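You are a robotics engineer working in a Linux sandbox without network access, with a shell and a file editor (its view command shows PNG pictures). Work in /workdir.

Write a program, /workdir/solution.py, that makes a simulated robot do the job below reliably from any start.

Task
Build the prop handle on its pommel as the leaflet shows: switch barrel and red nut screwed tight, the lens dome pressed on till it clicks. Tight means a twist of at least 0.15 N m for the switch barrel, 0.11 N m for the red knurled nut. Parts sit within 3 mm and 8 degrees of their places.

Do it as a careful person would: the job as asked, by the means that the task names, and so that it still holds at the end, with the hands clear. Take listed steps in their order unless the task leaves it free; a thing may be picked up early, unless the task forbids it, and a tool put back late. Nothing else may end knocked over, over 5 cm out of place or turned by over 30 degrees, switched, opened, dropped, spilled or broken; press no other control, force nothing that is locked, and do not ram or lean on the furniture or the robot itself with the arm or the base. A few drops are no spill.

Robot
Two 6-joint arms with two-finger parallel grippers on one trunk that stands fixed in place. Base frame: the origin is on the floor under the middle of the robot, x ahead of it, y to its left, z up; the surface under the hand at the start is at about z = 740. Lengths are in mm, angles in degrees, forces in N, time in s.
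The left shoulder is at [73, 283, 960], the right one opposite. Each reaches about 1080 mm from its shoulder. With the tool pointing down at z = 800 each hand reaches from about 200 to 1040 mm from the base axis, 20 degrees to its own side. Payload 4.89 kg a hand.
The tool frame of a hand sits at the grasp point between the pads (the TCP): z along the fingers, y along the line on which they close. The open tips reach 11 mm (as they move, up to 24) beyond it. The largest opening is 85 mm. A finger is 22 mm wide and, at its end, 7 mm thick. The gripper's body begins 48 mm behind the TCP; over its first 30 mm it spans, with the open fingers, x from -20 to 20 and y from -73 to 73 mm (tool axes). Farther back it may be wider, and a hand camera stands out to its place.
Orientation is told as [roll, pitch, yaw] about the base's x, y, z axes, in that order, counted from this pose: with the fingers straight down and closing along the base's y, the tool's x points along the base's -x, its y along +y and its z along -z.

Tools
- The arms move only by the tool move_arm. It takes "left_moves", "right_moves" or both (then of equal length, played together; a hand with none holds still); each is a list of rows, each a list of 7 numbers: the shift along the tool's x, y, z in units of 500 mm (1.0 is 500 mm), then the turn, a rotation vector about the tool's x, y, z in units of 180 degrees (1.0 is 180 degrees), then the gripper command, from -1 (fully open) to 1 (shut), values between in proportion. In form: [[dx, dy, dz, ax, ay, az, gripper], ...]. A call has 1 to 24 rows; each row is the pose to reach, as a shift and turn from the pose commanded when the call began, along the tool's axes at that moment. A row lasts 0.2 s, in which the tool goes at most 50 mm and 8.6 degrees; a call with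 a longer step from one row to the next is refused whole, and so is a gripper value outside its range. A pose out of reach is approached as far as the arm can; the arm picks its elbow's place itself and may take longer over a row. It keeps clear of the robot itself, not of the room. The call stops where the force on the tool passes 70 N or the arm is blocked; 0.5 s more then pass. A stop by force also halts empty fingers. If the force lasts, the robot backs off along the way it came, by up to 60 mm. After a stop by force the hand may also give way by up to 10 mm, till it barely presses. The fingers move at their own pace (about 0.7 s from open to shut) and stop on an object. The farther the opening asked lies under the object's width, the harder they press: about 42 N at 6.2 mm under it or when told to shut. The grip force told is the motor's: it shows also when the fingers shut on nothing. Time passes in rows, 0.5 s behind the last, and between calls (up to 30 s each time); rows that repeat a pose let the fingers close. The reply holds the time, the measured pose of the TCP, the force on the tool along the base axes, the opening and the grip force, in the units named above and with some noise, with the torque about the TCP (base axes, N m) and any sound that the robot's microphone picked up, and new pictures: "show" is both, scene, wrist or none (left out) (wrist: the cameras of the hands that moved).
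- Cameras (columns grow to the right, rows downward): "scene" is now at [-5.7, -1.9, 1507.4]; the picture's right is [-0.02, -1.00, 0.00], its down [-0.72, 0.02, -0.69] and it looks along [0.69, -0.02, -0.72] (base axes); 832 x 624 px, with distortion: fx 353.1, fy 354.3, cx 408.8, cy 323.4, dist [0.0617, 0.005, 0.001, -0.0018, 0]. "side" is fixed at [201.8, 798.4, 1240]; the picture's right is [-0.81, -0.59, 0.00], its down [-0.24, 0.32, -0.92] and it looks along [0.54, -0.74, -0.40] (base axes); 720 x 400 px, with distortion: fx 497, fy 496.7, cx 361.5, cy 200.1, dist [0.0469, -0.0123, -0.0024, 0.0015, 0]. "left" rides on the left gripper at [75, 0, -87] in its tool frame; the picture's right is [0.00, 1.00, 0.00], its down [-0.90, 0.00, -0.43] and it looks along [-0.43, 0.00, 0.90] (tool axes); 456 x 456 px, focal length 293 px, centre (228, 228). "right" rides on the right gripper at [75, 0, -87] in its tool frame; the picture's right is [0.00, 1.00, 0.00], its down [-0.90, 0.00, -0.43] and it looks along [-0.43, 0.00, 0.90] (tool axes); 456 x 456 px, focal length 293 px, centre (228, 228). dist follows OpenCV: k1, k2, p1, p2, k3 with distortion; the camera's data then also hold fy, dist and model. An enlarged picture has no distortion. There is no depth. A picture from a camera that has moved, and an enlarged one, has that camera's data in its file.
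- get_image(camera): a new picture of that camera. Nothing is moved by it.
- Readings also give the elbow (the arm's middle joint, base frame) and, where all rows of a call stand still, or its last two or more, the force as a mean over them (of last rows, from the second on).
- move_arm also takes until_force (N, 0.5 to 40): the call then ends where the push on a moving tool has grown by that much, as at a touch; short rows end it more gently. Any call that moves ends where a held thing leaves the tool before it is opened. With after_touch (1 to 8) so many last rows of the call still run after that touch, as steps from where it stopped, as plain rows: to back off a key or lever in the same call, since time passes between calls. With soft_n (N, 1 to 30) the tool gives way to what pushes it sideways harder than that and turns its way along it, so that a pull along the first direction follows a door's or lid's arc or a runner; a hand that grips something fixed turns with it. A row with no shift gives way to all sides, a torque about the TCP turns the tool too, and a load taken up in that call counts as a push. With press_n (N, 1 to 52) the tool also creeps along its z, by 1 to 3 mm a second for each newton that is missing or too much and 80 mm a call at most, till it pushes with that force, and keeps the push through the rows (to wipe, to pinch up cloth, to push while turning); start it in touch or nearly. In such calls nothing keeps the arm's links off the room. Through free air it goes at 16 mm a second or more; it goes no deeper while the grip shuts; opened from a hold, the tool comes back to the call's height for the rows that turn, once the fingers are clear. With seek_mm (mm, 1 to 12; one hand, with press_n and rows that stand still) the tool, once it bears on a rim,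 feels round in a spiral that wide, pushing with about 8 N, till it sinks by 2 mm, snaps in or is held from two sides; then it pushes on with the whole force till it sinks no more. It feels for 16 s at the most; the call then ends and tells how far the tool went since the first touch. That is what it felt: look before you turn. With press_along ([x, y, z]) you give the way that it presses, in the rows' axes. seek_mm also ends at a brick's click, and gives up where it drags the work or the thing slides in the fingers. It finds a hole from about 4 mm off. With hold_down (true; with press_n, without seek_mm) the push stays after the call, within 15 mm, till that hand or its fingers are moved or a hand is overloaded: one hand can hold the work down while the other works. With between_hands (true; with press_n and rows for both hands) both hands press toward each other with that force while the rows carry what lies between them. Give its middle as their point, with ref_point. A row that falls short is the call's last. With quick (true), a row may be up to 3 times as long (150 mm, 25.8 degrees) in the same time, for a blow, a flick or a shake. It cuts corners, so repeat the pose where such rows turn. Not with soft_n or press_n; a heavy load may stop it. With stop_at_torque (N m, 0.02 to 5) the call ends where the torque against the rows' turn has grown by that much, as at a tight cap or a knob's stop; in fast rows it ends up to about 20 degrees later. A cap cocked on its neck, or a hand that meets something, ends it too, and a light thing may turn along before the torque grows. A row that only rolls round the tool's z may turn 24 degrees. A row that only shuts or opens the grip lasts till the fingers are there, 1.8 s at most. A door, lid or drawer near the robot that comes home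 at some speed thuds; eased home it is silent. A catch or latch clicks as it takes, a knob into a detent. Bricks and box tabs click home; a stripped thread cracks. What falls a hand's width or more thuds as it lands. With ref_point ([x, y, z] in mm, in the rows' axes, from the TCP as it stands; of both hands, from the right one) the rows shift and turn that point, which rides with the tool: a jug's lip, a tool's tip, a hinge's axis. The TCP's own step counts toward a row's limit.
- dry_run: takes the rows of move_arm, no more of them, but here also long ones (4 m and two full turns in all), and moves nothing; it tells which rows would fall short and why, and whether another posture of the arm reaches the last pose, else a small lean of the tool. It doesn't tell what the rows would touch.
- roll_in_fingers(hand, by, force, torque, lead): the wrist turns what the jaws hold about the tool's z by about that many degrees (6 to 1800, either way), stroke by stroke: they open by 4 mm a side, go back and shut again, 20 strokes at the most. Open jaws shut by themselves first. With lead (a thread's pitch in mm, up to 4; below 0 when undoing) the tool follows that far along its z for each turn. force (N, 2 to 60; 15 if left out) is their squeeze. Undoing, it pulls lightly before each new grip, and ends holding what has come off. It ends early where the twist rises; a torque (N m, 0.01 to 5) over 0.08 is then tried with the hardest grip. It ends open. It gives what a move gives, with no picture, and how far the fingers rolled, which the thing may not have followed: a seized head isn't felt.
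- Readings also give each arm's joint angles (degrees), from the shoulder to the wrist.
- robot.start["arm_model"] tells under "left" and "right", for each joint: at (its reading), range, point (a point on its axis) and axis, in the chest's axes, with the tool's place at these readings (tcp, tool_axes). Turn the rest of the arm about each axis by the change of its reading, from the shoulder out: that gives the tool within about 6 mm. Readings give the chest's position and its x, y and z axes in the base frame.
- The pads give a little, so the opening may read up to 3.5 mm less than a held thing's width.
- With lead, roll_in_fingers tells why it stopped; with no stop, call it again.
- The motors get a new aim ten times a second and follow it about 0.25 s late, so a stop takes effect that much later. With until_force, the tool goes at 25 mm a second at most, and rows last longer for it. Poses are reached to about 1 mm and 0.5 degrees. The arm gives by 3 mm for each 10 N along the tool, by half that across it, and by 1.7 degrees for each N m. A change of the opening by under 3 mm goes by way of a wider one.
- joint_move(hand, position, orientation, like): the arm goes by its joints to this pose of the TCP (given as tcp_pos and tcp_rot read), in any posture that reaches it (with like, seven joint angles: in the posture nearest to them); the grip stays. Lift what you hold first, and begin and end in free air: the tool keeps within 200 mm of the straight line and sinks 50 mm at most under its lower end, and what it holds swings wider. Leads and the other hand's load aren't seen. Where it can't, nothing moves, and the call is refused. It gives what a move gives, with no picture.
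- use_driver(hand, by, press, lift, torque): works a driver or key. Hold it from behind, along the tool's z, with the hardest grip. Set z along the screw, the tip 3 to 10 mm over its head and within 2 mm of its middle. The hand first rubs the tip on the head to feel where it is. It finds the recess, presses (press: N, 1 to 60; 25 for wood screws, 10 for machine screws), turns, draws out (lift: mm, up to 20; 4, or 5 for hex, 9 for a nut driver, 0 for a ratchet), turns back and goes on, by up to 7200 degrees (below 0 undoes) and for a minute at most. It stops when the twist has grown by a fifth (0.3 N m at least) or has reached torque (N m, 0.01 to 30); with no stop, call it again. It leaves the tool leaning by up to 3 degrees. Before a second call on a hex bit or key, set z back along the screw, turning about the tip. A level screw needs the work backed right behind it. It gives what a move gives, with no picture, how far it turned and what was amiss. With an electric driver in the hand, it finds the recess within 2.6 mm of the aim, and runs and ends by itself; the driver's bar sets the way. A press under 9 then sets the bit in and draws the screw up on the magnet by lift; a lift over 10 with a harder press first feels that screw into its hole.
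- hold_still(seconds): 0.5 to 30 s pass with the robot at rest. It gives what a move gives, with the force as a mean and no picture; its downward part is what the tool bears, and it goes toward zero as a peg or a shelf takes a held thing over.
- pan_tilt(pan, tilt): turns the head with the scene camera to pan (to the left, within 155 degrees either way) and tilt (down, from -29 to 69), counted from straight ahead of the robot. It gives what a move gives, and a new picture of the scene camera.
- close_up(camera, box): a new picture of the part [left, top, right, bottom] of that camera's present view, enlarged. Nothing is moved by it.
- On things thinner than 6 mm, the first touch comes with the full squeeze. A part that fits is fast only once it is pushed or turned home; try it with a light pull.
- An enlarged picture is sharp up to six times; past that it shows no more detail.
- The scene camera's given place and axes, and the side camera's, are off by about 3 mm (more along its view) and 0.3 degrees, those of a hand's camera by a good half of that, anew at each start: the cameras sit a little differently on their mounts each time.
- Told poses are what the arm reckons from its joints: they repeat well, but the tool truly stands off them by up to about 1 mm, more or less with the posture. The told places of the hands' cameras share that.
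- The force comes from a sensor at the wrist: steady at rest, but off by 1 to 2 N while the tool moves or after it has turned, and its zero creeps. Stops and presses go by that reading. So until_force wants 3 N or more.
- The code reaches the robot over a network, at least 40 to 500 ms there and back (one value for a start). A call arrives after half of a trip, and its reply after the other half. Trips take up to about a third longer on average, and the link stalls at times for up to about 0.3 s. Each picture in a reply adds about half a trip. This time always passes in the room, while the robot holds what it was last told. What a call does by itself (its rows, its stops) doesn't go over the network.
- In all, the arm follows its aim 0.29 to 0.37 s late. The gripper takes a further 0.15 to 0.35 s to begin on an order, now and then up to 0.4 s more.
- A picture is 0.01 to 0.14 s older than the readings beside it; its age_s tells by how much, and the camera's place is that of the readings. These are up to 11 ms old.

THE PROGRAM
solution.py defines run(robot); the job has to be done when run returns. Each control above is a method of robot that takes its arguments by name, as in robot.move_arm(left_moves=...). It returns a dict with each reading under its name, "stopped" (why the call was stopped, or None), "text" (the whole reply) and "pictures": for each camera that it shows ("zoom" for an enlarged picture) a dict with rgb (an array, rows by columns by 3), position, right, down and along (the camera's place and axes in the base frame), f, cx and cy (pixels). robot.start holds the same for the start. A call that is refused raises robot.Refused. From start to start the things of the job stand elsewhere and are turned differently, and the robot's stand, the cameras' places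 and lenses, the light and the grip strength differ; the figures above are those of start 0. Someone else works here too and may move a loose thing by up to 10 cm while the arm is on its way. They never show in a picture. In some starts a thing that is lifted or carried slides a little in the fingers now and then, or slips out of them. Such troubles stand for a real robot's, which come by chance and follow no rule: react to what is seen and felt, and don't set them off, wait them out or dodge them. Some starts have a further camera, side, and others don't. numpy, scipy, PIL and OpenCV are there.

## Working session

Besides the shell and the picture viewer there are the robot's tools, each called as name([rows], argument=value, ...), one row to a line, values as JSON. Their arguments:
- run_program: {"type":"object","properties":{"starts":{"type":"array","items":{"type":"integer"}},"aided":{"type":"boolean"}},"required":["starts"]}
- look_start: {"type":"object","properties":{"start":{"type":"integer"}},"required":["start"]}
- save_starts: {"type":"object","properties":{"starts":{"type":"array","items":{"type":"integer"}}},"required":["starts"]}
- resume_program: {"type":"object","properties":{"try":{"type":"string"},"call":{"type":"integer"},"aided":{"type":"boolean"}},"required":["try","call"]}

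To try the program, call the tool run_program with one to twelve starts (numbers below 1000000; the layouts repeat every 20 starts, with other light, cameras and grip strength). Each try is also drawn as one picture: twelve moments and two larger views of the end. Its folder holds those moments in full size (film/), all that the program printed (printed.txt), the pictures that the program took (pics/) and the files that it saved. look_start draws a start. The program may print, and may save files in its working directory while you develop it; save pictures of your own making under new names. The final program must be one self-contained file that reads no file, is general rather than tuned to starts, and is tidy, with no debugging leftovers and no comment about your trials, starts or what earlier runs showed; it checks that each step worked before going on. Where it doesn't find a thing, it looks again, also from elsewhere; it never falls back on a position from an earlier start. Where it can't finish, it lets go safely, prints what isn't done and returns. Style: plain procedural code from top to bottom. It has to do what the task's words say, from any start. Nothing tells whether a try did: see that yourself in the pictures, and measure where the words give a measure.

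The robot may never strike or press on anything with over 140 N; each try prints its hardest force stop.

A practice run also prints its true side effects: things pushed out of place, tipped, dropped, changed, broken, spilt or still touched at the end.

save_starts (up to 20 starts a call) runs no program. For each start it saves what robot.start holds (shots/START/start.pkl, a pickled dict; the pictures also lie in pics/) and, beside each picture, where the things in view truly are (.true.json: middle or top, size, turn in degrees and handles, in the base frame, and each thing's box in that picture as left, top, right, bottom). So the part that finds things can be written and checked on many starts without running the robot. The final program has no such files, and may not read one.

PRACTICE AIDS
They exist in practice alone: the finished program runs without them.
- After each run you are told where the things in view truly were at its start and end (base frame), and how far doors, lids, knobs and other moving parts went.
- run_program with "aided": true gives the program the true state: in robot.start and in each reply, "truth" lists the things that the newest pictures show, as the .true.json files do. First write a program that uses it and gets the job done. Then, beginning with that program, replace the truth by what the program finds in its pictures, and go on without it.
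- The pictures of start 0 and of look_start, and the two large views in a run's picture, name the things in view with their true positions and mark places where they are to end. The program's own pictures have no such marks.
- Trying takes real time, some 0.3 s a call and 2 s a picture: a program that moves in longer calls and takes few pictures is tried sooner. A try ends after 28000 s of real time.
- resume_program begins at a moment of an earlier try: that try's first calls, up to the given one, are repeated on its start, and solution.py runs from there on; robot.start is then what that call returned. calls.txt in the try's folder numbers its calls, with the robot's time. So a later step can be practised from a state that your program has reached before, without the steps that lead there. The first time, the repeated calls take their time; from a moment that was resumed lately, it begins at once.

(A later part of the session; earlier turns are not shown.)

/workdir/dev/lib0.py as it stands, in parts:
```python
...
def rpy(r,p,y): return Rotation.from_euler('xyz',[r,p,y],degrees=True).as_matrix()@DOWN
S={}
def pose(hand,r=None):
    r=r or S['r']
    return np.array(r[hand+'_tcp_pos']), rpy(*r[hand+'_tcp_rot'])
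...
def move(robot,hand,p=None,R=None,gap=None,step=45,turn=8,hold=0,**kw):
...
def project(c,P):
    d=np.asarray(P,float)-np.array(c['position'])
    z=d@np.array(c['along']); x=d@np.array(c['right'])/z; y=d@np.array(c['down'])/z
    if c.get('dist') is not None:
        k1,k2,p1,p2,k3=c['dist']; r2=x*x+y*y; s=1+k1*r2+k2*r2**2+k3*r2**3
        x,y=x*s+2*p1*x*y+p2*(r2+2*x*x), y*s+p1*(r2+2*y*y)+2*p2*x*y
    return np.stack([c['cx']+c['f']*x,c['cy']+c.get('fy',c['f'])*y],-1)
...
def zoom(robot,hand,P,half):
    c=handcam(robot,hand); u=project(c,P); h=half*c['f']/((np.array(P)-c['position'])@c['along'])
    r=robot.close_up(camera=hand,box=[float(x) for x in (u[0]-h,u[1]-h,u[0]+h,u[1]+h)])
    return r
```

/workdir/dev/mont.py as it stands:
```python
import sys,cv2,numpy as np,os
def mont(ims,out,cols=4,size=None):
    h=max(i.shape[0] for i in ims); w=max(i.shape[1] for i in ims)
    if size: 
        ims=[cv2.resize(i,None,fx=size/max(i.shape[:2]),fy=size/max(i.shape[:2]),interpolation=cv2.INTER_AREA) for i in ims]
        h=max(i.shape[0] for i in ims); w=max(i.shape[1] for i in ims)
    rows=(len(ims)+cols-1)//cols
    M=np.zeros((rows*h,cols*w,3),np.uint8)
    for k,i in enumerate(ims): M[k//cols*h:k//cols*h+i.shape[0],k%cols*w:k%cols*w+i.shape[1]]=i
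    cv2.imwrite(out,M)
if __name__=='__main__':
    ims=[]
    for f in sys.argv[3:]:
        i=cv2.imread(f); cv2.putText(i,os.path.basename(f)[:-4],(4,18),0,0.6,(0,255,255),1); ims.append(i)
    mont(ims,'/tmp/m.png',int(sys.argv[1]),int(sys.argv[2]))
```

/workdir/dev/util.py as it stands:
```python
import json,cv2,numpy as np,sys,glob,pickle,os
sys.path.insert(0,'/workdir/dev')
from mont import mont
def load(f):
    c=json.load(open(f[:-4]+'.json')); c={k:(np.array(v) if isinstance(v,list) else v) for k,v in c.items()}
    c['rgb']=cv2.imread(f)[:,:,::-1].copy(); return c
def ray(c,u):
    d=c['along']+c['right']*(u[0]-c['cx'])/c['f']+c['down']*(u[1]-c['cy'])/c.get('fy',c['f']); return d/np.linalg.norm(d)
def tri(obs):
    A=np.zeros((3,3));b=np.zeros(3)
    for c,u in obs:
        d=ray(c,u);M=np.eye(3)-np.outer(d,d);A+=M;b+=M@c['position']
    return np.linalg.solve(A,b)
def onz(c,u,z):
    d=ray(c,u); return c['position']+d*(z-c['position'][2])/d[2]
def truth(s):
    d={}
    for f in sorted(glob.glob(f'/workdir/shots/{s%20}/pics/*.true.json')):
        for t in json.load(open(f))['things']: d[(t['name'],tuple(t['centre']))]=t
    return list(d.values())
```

View /tmp/m.png

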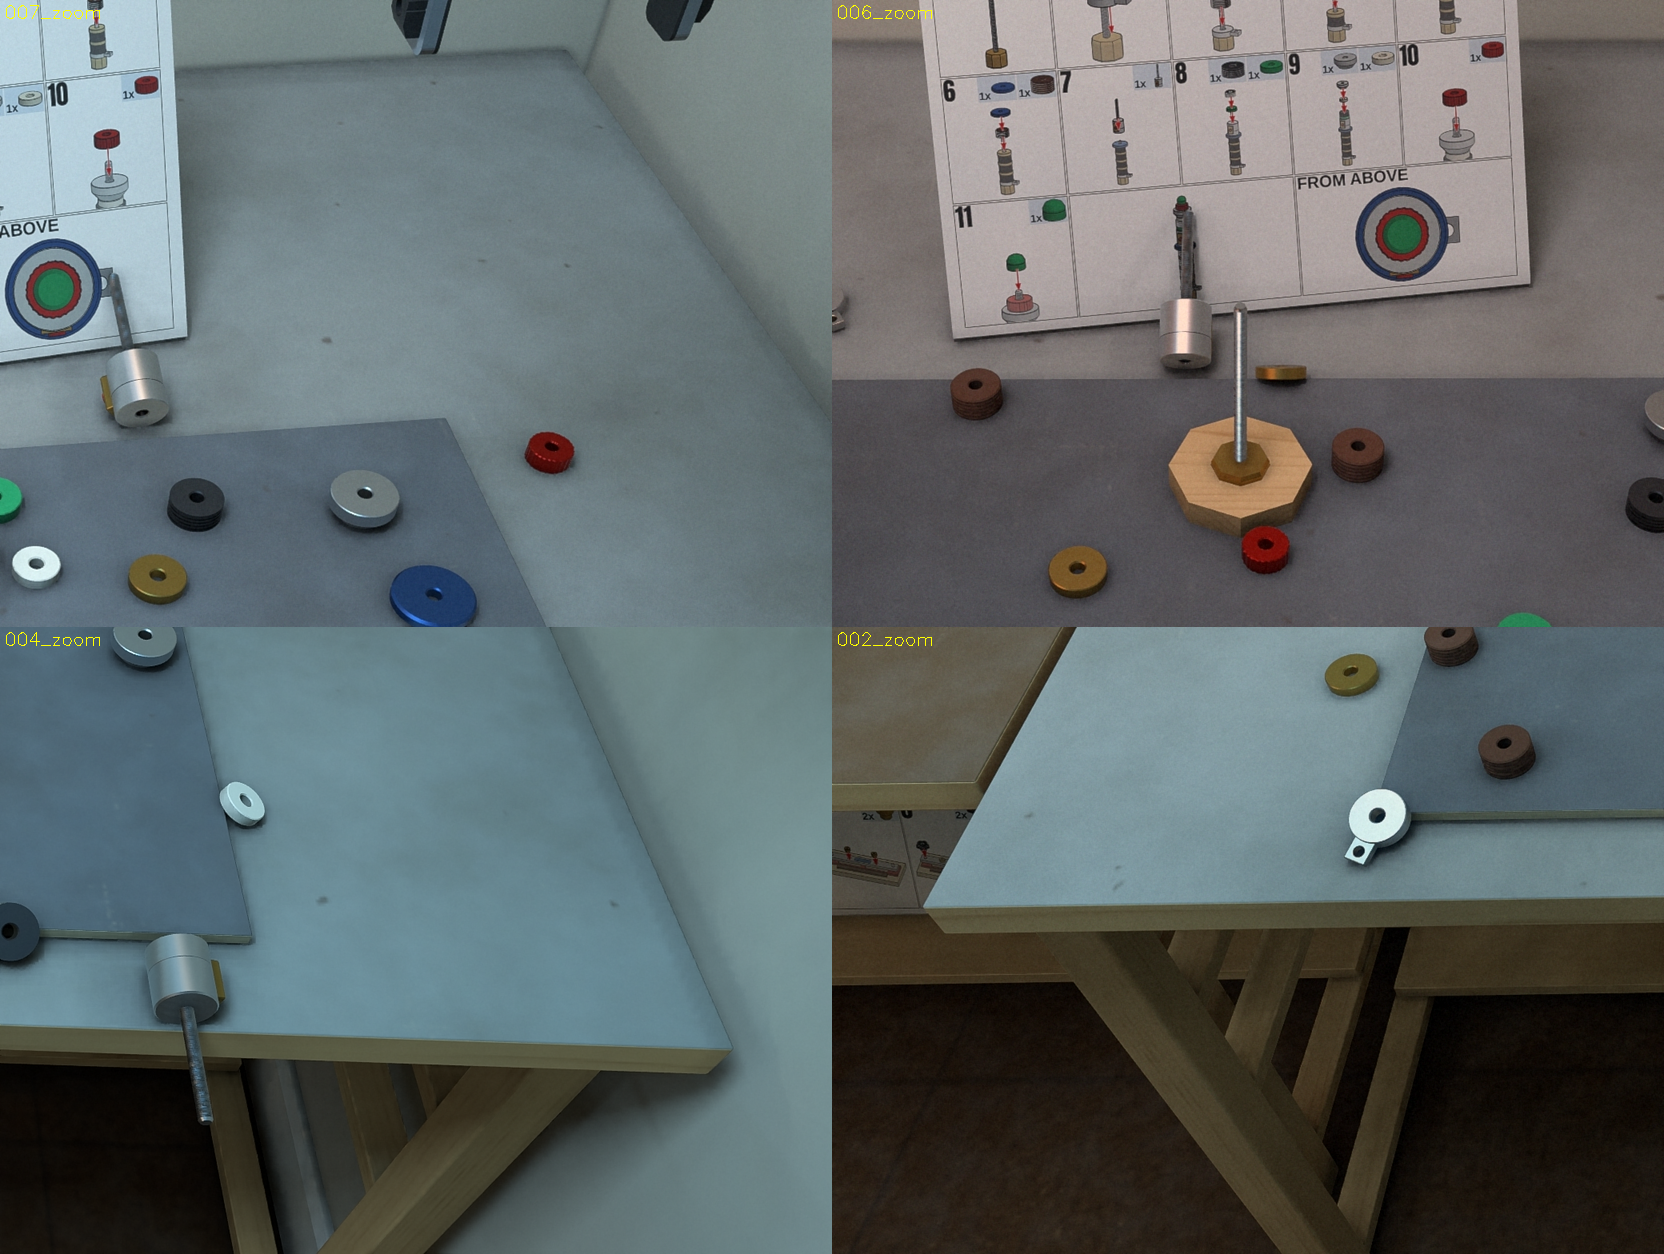

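```bash
cd /workdir && cat > /tmp/e.py <<'EOF'
import sys,re,ast; sys.path.insert(0,'/workdir/dev')
from util import *
from lib0 import *
np.set_printoptions(precision=4,suppress=True)
L=[l for l in open('runs/003_start0/printed.txt') if l.startswith(' right t')]
fs=['002_right','005_zoom',None,'010_zoom','015_zoom','020_zoom','025_zoom','030_zoom','034_right','036_right','038_right']
for l,f in zip(L,fs):
    if not f: continue
    a=re.findall(r'\[[^\]]*\]',l); p=np.array(eval(a[0])); R=rpy(*eval(a[1]))
    c=load(f'runs/003_start0/pics/{f}.png')
    print(R.T@(c['position']-p),R.T@c['along'],R.T@c['right'])
ims=[]
for s in range(6):
    st=pickle.load(open(f'shots/{s}/start.pkl','rb'))
    for h in('left','right'):
        im=cv2.resize(st['pictures'][h]['rgb'][250:,:,::-1],None,fx=1.3,fy=1.3)
        im=(255*(im/255.)**0.6).astype(np.uint8)
        cv2.line(im,(0,30),(600,30),(0,0,255)); cv2.line(im,(165,0),(165,300),(0,0,255)); cv2.line(im,(428,0),(428,300),(0,0,255))
        ims.append(im)
mont(ims,'/tmp/m.png',3)
EOF
python3 /tmp/e.py
```

```text
[ 74.4141  -0.7755 -86.983 ] [-0.4316  0.      0.9021] [-0.0009  1.     -0.0004]
[ 74.5196  -0.7926 -87.4575] [-0.4295  0.0005  0.9031] [-0.0007  1.     -0.001 ]
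[ 74.5     -0.5529 -87.5992] [-0.4293  0.0005  0.9032] [-0.0006  1.     -0.0008]
[ 74.4941  -0.7405 -87.7656] [-0.4304 -0.0007  0.9027] [-0.0015  1.      0.    ]
[ 74.5477  -0.8048 -87.328 ] [-0.4297  0.0005  0.903 ] [-0.0006  1.     -0.0008]
[ 74.3943  -0.636  -87.5585] [-0.4309  0.0013  0.9024] [-0.      1.     -0.0015]
[ 74.6535  -0.3    -87.8698] [-0.4307  0.0003  0.9025] [-0.0005  1.     -0.0005]
[ 74.653   -0.3    -87.5698] [-0.4305  0.0001  0.9026] [-0.0005  1.     -0.0004]
[ 74.7424  -0.5529 -87.5917] [-0.4299  0.0007  0.9029] [-0.0012  1.     -0.0012]
[ 74.6064  -0.347  -87.6408] [-0.4307 -0.0012  0.9025] [-0.0013  1.      0.0006]
```

View /tmp/m.png

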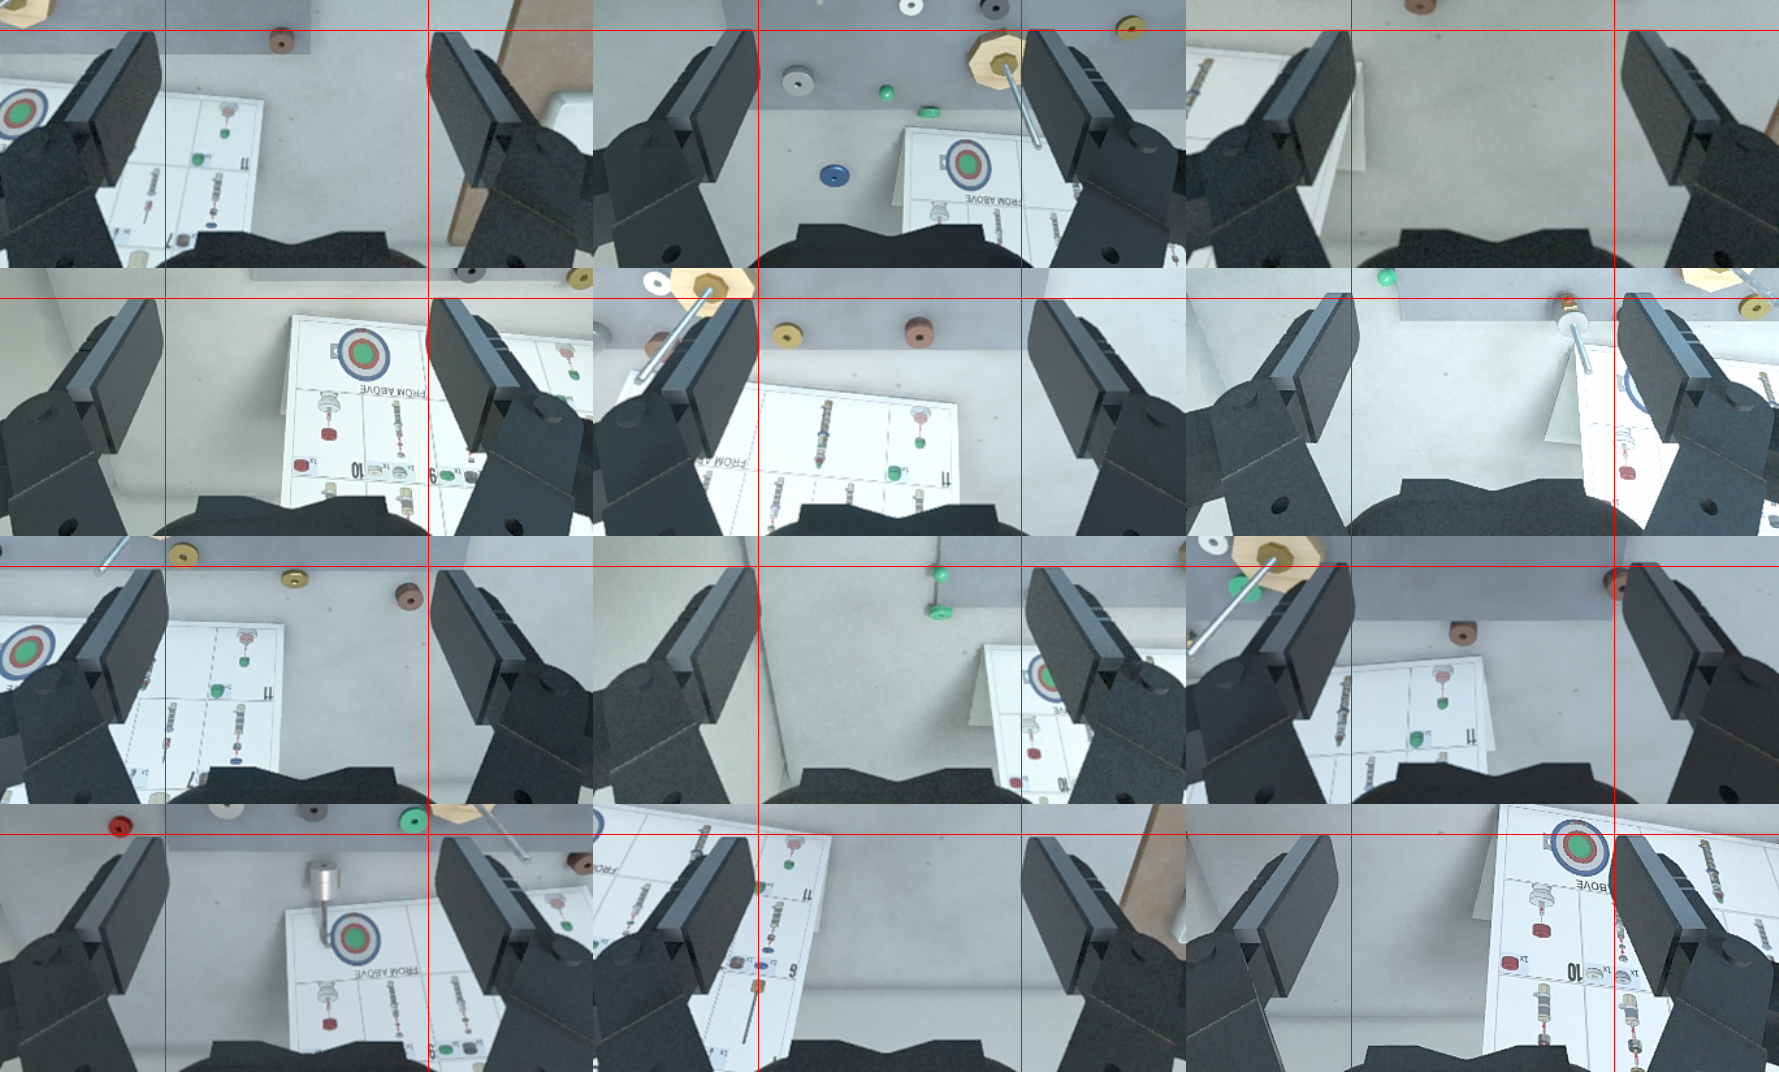

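```bash
cd /workdir && cat >> dev/lib0.py <<'EOF'
def rough_holder(c):
    xs,ys=np.meshgrid(np.arange(550,950,2.),np.arange(-250,250,2.),indexing='ij')
    u=project(c,np.stack([xs,ys,xs*0+769],-1)).astype(np.float32)
    im=cv2.remap(c['rgb'],u[...,0],u[...,1],1).astype(np.float32)
    im/=np.median(im,(0,1))
    m=cv2.blur(np.clip(im[...,0]-im[...,2],0,0.6),(35,35))
    k=np.unravel_index(m.argmax(),m.shape); return np.array([xs[k],ys[k],769])
class Log:
    def __init__(s,robot): s._r=robot; s.start=robot.start; s.Refused=robot.Refused; s.f=open('log.pkl','wb'); pickle.dump(('start',{},robot.start),s.f)
    def __getattr__(s,n):
        def f(**kw):
            r=getattr(s._r,n)(**kw); pickle.dump((n,kw,r),s.f); s.f.flush(); return r
        return f
    def note(s,*a): pickle.dump(('note',a,{}),s.f); s.f.flush()
EOF
cat > /tmp/f.py <<'EOF'
import sys; sys.path.insert(0,'/workdir/dev')
from lib0 import *
for s in range(20):
    st=pickle.load(open(f'shots/{s}/start.pkl','rb')); print(s,rough_holder(st['pictures']['scene'])[:2],end='; ')
EOF
python3 /tmp/f.py
cat > dev/e3.py <<'EOF'
def run(robot):
    robot=Log(robot)
    S['r']=robot.start
    T=robot.start['truth']; H=rough_holder(robot.start['pictures']['scene'])
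    home={'left':[520,330,1100],'right':[520,-330,1100]}
    for h in home: move(robot,h,home[h],rpy(0,0,0))
    bar=[t for t in T if 'barrel' in t['name']][0]
    for h in home:
        tip=H+[0,0,130]
        for d,a in [((-20,25,40),(0,0,0)),((-20,-25,40),(0,0,0)),((0,0,40),(0,0,70)),((0,0,40),(0,0,-70)),((-30,0,40),(0,-30,0))]:
            move(robot,h,tip+d+[0,0,0],rpy(*a),hold=2); robot.note('rod',h); zoom(robot,h,tip,22)
            robot.note('holder',h); zoom(robot,h,H,60)
        robot.note('fingers',h); robot.get_image(camera=h)
        move(robot,h,tip+[-50,0,60],rpy(0,0,0))
        seen=set()
        for t in T:
            P=np.array(t['centre'])
            if t['name'] in seen or (P[1]>H[1])!=(h=='left') or P[0]>950: continue
            if np.linalg.norm((P-H)[:2])<130 or (t is not bar and np.linalg.norm((P-bar['centre'])[:2])<130): continue
            seen.add(t['name'])
            move(robot,h,[P[0],P[1],950],rpy(0,0,0))
            for d in ([(10,25,55),(-10,-25,50)] if t is not bar else [(-40,40,85),(-40,-40,85)]):
                move(robot,h,P+d,rpy(0,0,0),hold=2); robot.note('part',h,t); zoom(robot,h,P,max(t['size'])*0.5+10)
            move(robot,h,[P[0],P[1],950],rpy(0,0,0))
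        move(robot,h,home[h],rpy(0,0,0))
EOF
cat dev/lib0.py dev/e3.py > solution.py
```

```text
0 [792.   4.]; 1 [682. -48.]; 2 [686. -50.]; 3 [696. -54.]; 4 [ 690. -102.]; 5 [632. -50.]; 6 [634.  44.]; 7 [740.  50.]; 8 [730.   6.]; 9 [ 642. -102.]; 10 [742.   6.]; 11 [692. -50.]; 12 [744.  44.]; 13 [776.   2.]; 14 [786. -54.]; 15 [744.  52.]; 16 [682. -48.]; 17 [740.  44.]; 18 [ 692. -106.]; 19 [700.  50.]; 
```

run_program(starts=[1,10,13], aided=true)

```text
start 1: the program ran to its end; ended at 127 s after 80 calls; force stops 0; side effects: none; picture: runs/005_start1/film.png
truly, at the start (base frame, mm): belt collar middle [522.0, 218.0, 756.0], turned 33.0 degrees; leather grip ring middle [639.0, 184.0, 760.0], turned 58.0 degrees; brass spacer middle [786.0, 356.0, 744.0], turned -176.0 degrees; leather grip ring middle [595.0, 341.0, 749.0], turned -171.0 degrees; brass spacer middle [780.0, -3.0, 755.0], turned 42.0 degrees; leather grip ring middle [800.0, 133.0, 755.0], turned -45.0 degrees; brass spacer middle [575.0, 73.0, 755.0], turned -26.0 degrees; leather grip ring middle [718.0, 287.0, 760.0], turned 74.0 degrees; blue guard middle [529.0, -128.0, 755.0], turned -158.0 degrees; green light ring middle [714.0, -444.0, 744.0], turned -156.0 degrees; finned neck middle [766.0, -146.0, 758.0], turned -15.0 degrees; white ring middle [594.0, -153.0, 755.0], turned -85.0 degrees; flared emitter middle [691.0, -292.0, 760.0], turned 137.0 degrees; switch barrel middle [591.0, -15.0, 806.0], turned -69.0 degrees; red knurled nut middle [543.0, -402.0, 757.0], turned 126.0 degrees; green lens dome middle [654.0, 7.0, 759.0], turned 142.0 degrees
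truly, at the end (base frame, mm): belt collar middle [522.0, 218.0, 756.0], turned 33.0 degrees; leather grip ring middle [639.0, 184.0, 760.0], turned 58.0 degrees; brass spacer middle [786.0, 356.0, 744.0], turned -176.0 degrees; leather grip ring middle [595.0, 341.0, 749.0], turned -171.0 degrees; brass spacer middle [780.0, -3.0, 755.0], turned 42.0 degrees; leather grip ring middle [800.0, 133.0, 755.0], turned -45.0 degrees; brass spacer middle [575.0, 73.0, 755.0], turned -26.0 degrees; leather grip ring middle [718.0, 287.0, 760.0], turned 74.0 degrees; blue guard middle [529.0, -128.0, 755.0], turned -158.0 degrees; green light ring middle [714.0, -444.0, 744.0], turned -156.0 degrees; finned neck middle [766.0, -146.0, 758.0], turned -15.0 degrees; white ring middle [594.0, -153.0, 755.0], turned -85.0 degrees; flared emitter middle [691.0, -292.0, 760.0], turned 137.0 degrees; switch barrel middle [591.0, -15.0, 806.0], turned -69.0 degrees; red knurled nut middle [543.0, -402.0, 757.0], turned 126.0 degrees; green lens dome middle [654.0, 7.0, 759.0], turned 142.0 degrees

start 10: the program ran to its end; ended at 108 s after 92 calls; force stops 0; side effects: none; picture: runs/005_start10/film.png
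truly, at the start (base frame, mm): belt collar middle [764.0, 415.0, 745.0], turned -22.0 degrees; leather grip ring middle [686.0, -59.0, 760.0], turned -29.0 degrees; brass spacer middle [578.0, 19.0, 755.0], turned -165.0 degrees; leather grip ring middle [844.0, 187.0, 758.0], turned -88.0 degrees; brass spacer middle [685.0, 100.0, 755.0], turned 60.0 degrees; leather grip ring middle [617.0, 261.0, 760.0], turned 34.0 degrees; brass spacer middle [515.0, 162.0, 744.0], turned 175.0 degrees; leather grip ring middle [724.0, 295.0, 760.0], turned 141.0 degrees; blue guard middle [815.0, 21.0, 755.0], turned -92.0 degrees; green light ring middle [573.0, -246.0, 755.0], turned -156.0 degrees; finned neck middle [630.0, -125.0, 758.0], turned 65.0 degrees; white ring middle [554.0, -172.0, 753.0], turned -54.0 degrees; flared emitter middle [581.0, -371.0, 755.0], turned -108.0 degrees; switch barrel middle [600.0, -48.0, 806.0], turned 135.0 degrees; red knurled nut middle [678.0, -208.0, 757.0], turned 13.0 degrees; green lens dome middle [748.0, -228.0, 759.0], turned 177.0 degrees
truly, at the end (base frame, mm): belt collar middle [764.0, 415.0, 745.0], turned -22.0 degrees; leather grip ring middle [686.0, -59.0, 760.0], turned -29.0 degrees; brass spacer middle [578.0, 19.0, 755.0], turned -165.0 degrees; leather grip ring middle [844.0, 187.0, 758.0], turned -88.0 degrees; brass spacer middle [685.0, 100.0, 755.0], turned 60.0 degrees; leather grip ring middle [617.0, 261.0, 760.0], turned 34.0 degrees; brass spacer middle [515.0, 162.0, 744.0], turned 175.0 degrees; leather grip ring middle [724.0, 295.0, 760.0], turned 141.0 degrees; blue guard middle [815.0, 21.0, 755.0], turned -92.0 degrees; green light ring middle [573.0, -246.0, 755.0], turned -156.0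 degrees; finned neck middle [630.0, -125.0, 758.0], turned 65.0 degrees; white ring middle [554.0, -172.0, 753.0], turned -54.0 degrees; flared emitter middle [581.0, -371.0, 755.0], turned -108.0 degrees; switch barrel middle [600.0, -48.0, 806.0], turned 135.0 degrees; red knurled nut middle [678.0, -208.0, 757.0], turned 13.0 degrees; green lens dome middle [748.0, -228.0, 759.0], turned 177.0 degrees

start 13: the program ran to its end; ended at 114 s after 86 calls; force stops 0; side effects: none; picture: runs/005_start13/film.png
truly, at the start (base frame, mm): belt collar middle [704.0, 114.0, 756.0], turned -105.0 degrees; leather grip ring middle [638.0, 262.0, 760.0], turned -13.0 degrees; brass spacer middle [695.0, 222.0, 755.0], turned -112.0 degrees; leather grip ring middle [853.0, 240.0, 760.0], turned -38.0 degrees; brass spacer middle [638.0, -71.0, 755.0], turned 118.0 degrees; leather grip ring middle [717.0, -9.0, 760.0], turned -20.0 degrees; brass spacer middle [589.0, 165.0, 744.0], turned -49.0 degrees; leather grip ring middle [633.0, 11.0, 760.0], turned 176.0 degrees; blue guard middle [599.0, -245.0, 752.0], turned 13.0 degrees; green light ring middle [838.0, -73.0, 755.0], turned 127.0 degrees; finned neck middle [703.0, -75.0, 758.0], turned -33.0 degrees; white ring middle [913.0, -145.0, 744.0], turned -138.0 degrees; flared emitter middle [575.0, -115.0, 749.0], turned -166.0 degrees; switch barrel middle [761.0, -210.0, 806.0], turned 158.0 degrees; red knurled nut middle [843.0, -310.0, 757.0], turned -29.0 degrees; green lens dome middle [885.0, -20.0, 759.0], turned -4.0 degrees
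truly, at the end (base frame, mm): belt collar middle [704.0, 114.0, 756.0], turned -105.0 degrees; leather grip ring middle [638.0, 262.0, 760.0], turned -13.0 degrees; brass spacer middle [695.0, 222.0, 755.0], turned -112.0 degrees; leather grip ring middle [853.0, 240.0, 760.0], turned -38.0 degrees; brass spacer middle [638.0, -71.0, 755.0], turned 118.0 degrees; leather grip ring middle [717.0, -9.0, 760.0], turned -20.0 degrees; brass spacer middle [589.0, 165.0, 744.0], turned -49.0 degrees; leather grip ring middle [633.0, 11.0, 760.0], turned 176.0 degrees; blue guard middle [599.0, -245.0, 752.0], turned 13.0 degrees; green light ring middle [838.0, -73.0, 755.0], turned 127.0 degrees; finned neck middle [703.0, -75.0, 758.0], turned -33.0 degrees; white ring middle [913.0, -145.0, 744.0], turned -138.0 degrees; flared emitter middle [575.0, -115.0, 749.0], turned -166.0 degrees; switch barrel middle [761.0, -210.0, 806.0], turned 158.0 degrees; red knurled nut middle [843.0, -310.0, 757.0], turned -29.0 degrees; green lens dome middle [885.0, -20.0, 759.0], turned -4.0 degrees
```

```bash
cd /workdir; df -h . | tail -1; cat >> dev/util.py <<'EOF'
def readlog(d):
    out=[]
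    with open(f'/workdir/runs/{d}/log.pkl','rb') as f:
        while True:
            try: out.append(pickle.load(f))
            except EOFError: return out
def shots(d):
    note=None;last=None;out=[]
    for n,kw,r in readlog(d):
        if n=='note': note=kw; continue
        if 'left_tcp_pos' in r: last=r
        if n in('close_up','get_image'): out.append((note,last,list(r['pictures'].values())[0]))
    return out
EOF
cat > /tmp/g.py <<'EOF'
import sys; sys.path.insert(0,'/workdir/dev')
from util import *
from lib0 import *
np.set_printoptions(precision=2,suppress=True)
ims=[]
sh=shots('005_start13')
for n,r,c in sh:
    if n[0]=='rod':
        p,R=pose(n[1],r); print(n[1],R.T@(c['position']-p), c['position']-p-R@[75,0,-87.5],c['f'])
pick=[0,1,8,9]
seen=set()
for i,(n,r,c) in enumerate(sh):
    if n[0]=='part' and n[2]['name'] not in seen and n[2]['name'][:3] not in('whi','red','fin'): seen.add(n[2]['name']); pick.append(i)
ims=[sh[i][2]['rgb'][:,:,::-1] for i in pick]
for n,r,c in shots('005_start10'):
    if n[0]=='part' and n[2]['tilt']>0 and n[2]['name']+'t' not in seen: seen.add(n[2]['name']+'t'); ims.append(c['rgb'][:,:,::-1])
mont(ims,'/tmp/m.png',4)
EOF
python3 /tmp/g.py
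```

```text
/dev/vda        252G  1.6G   80G   2% /
left [ 75.5    0.73 -86.7 ] [-0.5   0.74 -0.8 ] 1608.2
left [ 75.55   0.96 -87.53] [-0.55  0.96  0.03] 1608.2
left [ 75.17   0.92 -87.51] [-0.93  0.15  0.01] 1517.0
left [ 75.97  -0.28 -87.5 ] [-0.6   0.81 -0.  ] 1520.4
left [ 75.44   0.67 -87.87] [-0.57  0.67  0.1 ] 1639.7
right [ 74.7   0.7 -87.6] [0.3 0.7 0.1] 1617.9
right [ 74.9   0.8 -88. ] [0.1 0.8 0.5] 1612.0
right [ 74.49   0.15 -87.67] [0.03 0.53 0.17] 1523.9
right [ 75.72   0.48 -87.83] [0.21 0.84 0.33] 1520.4
right [ 74.41   0.9  -87.85] [0.33 0.9  0.6 ] 1639.7
```

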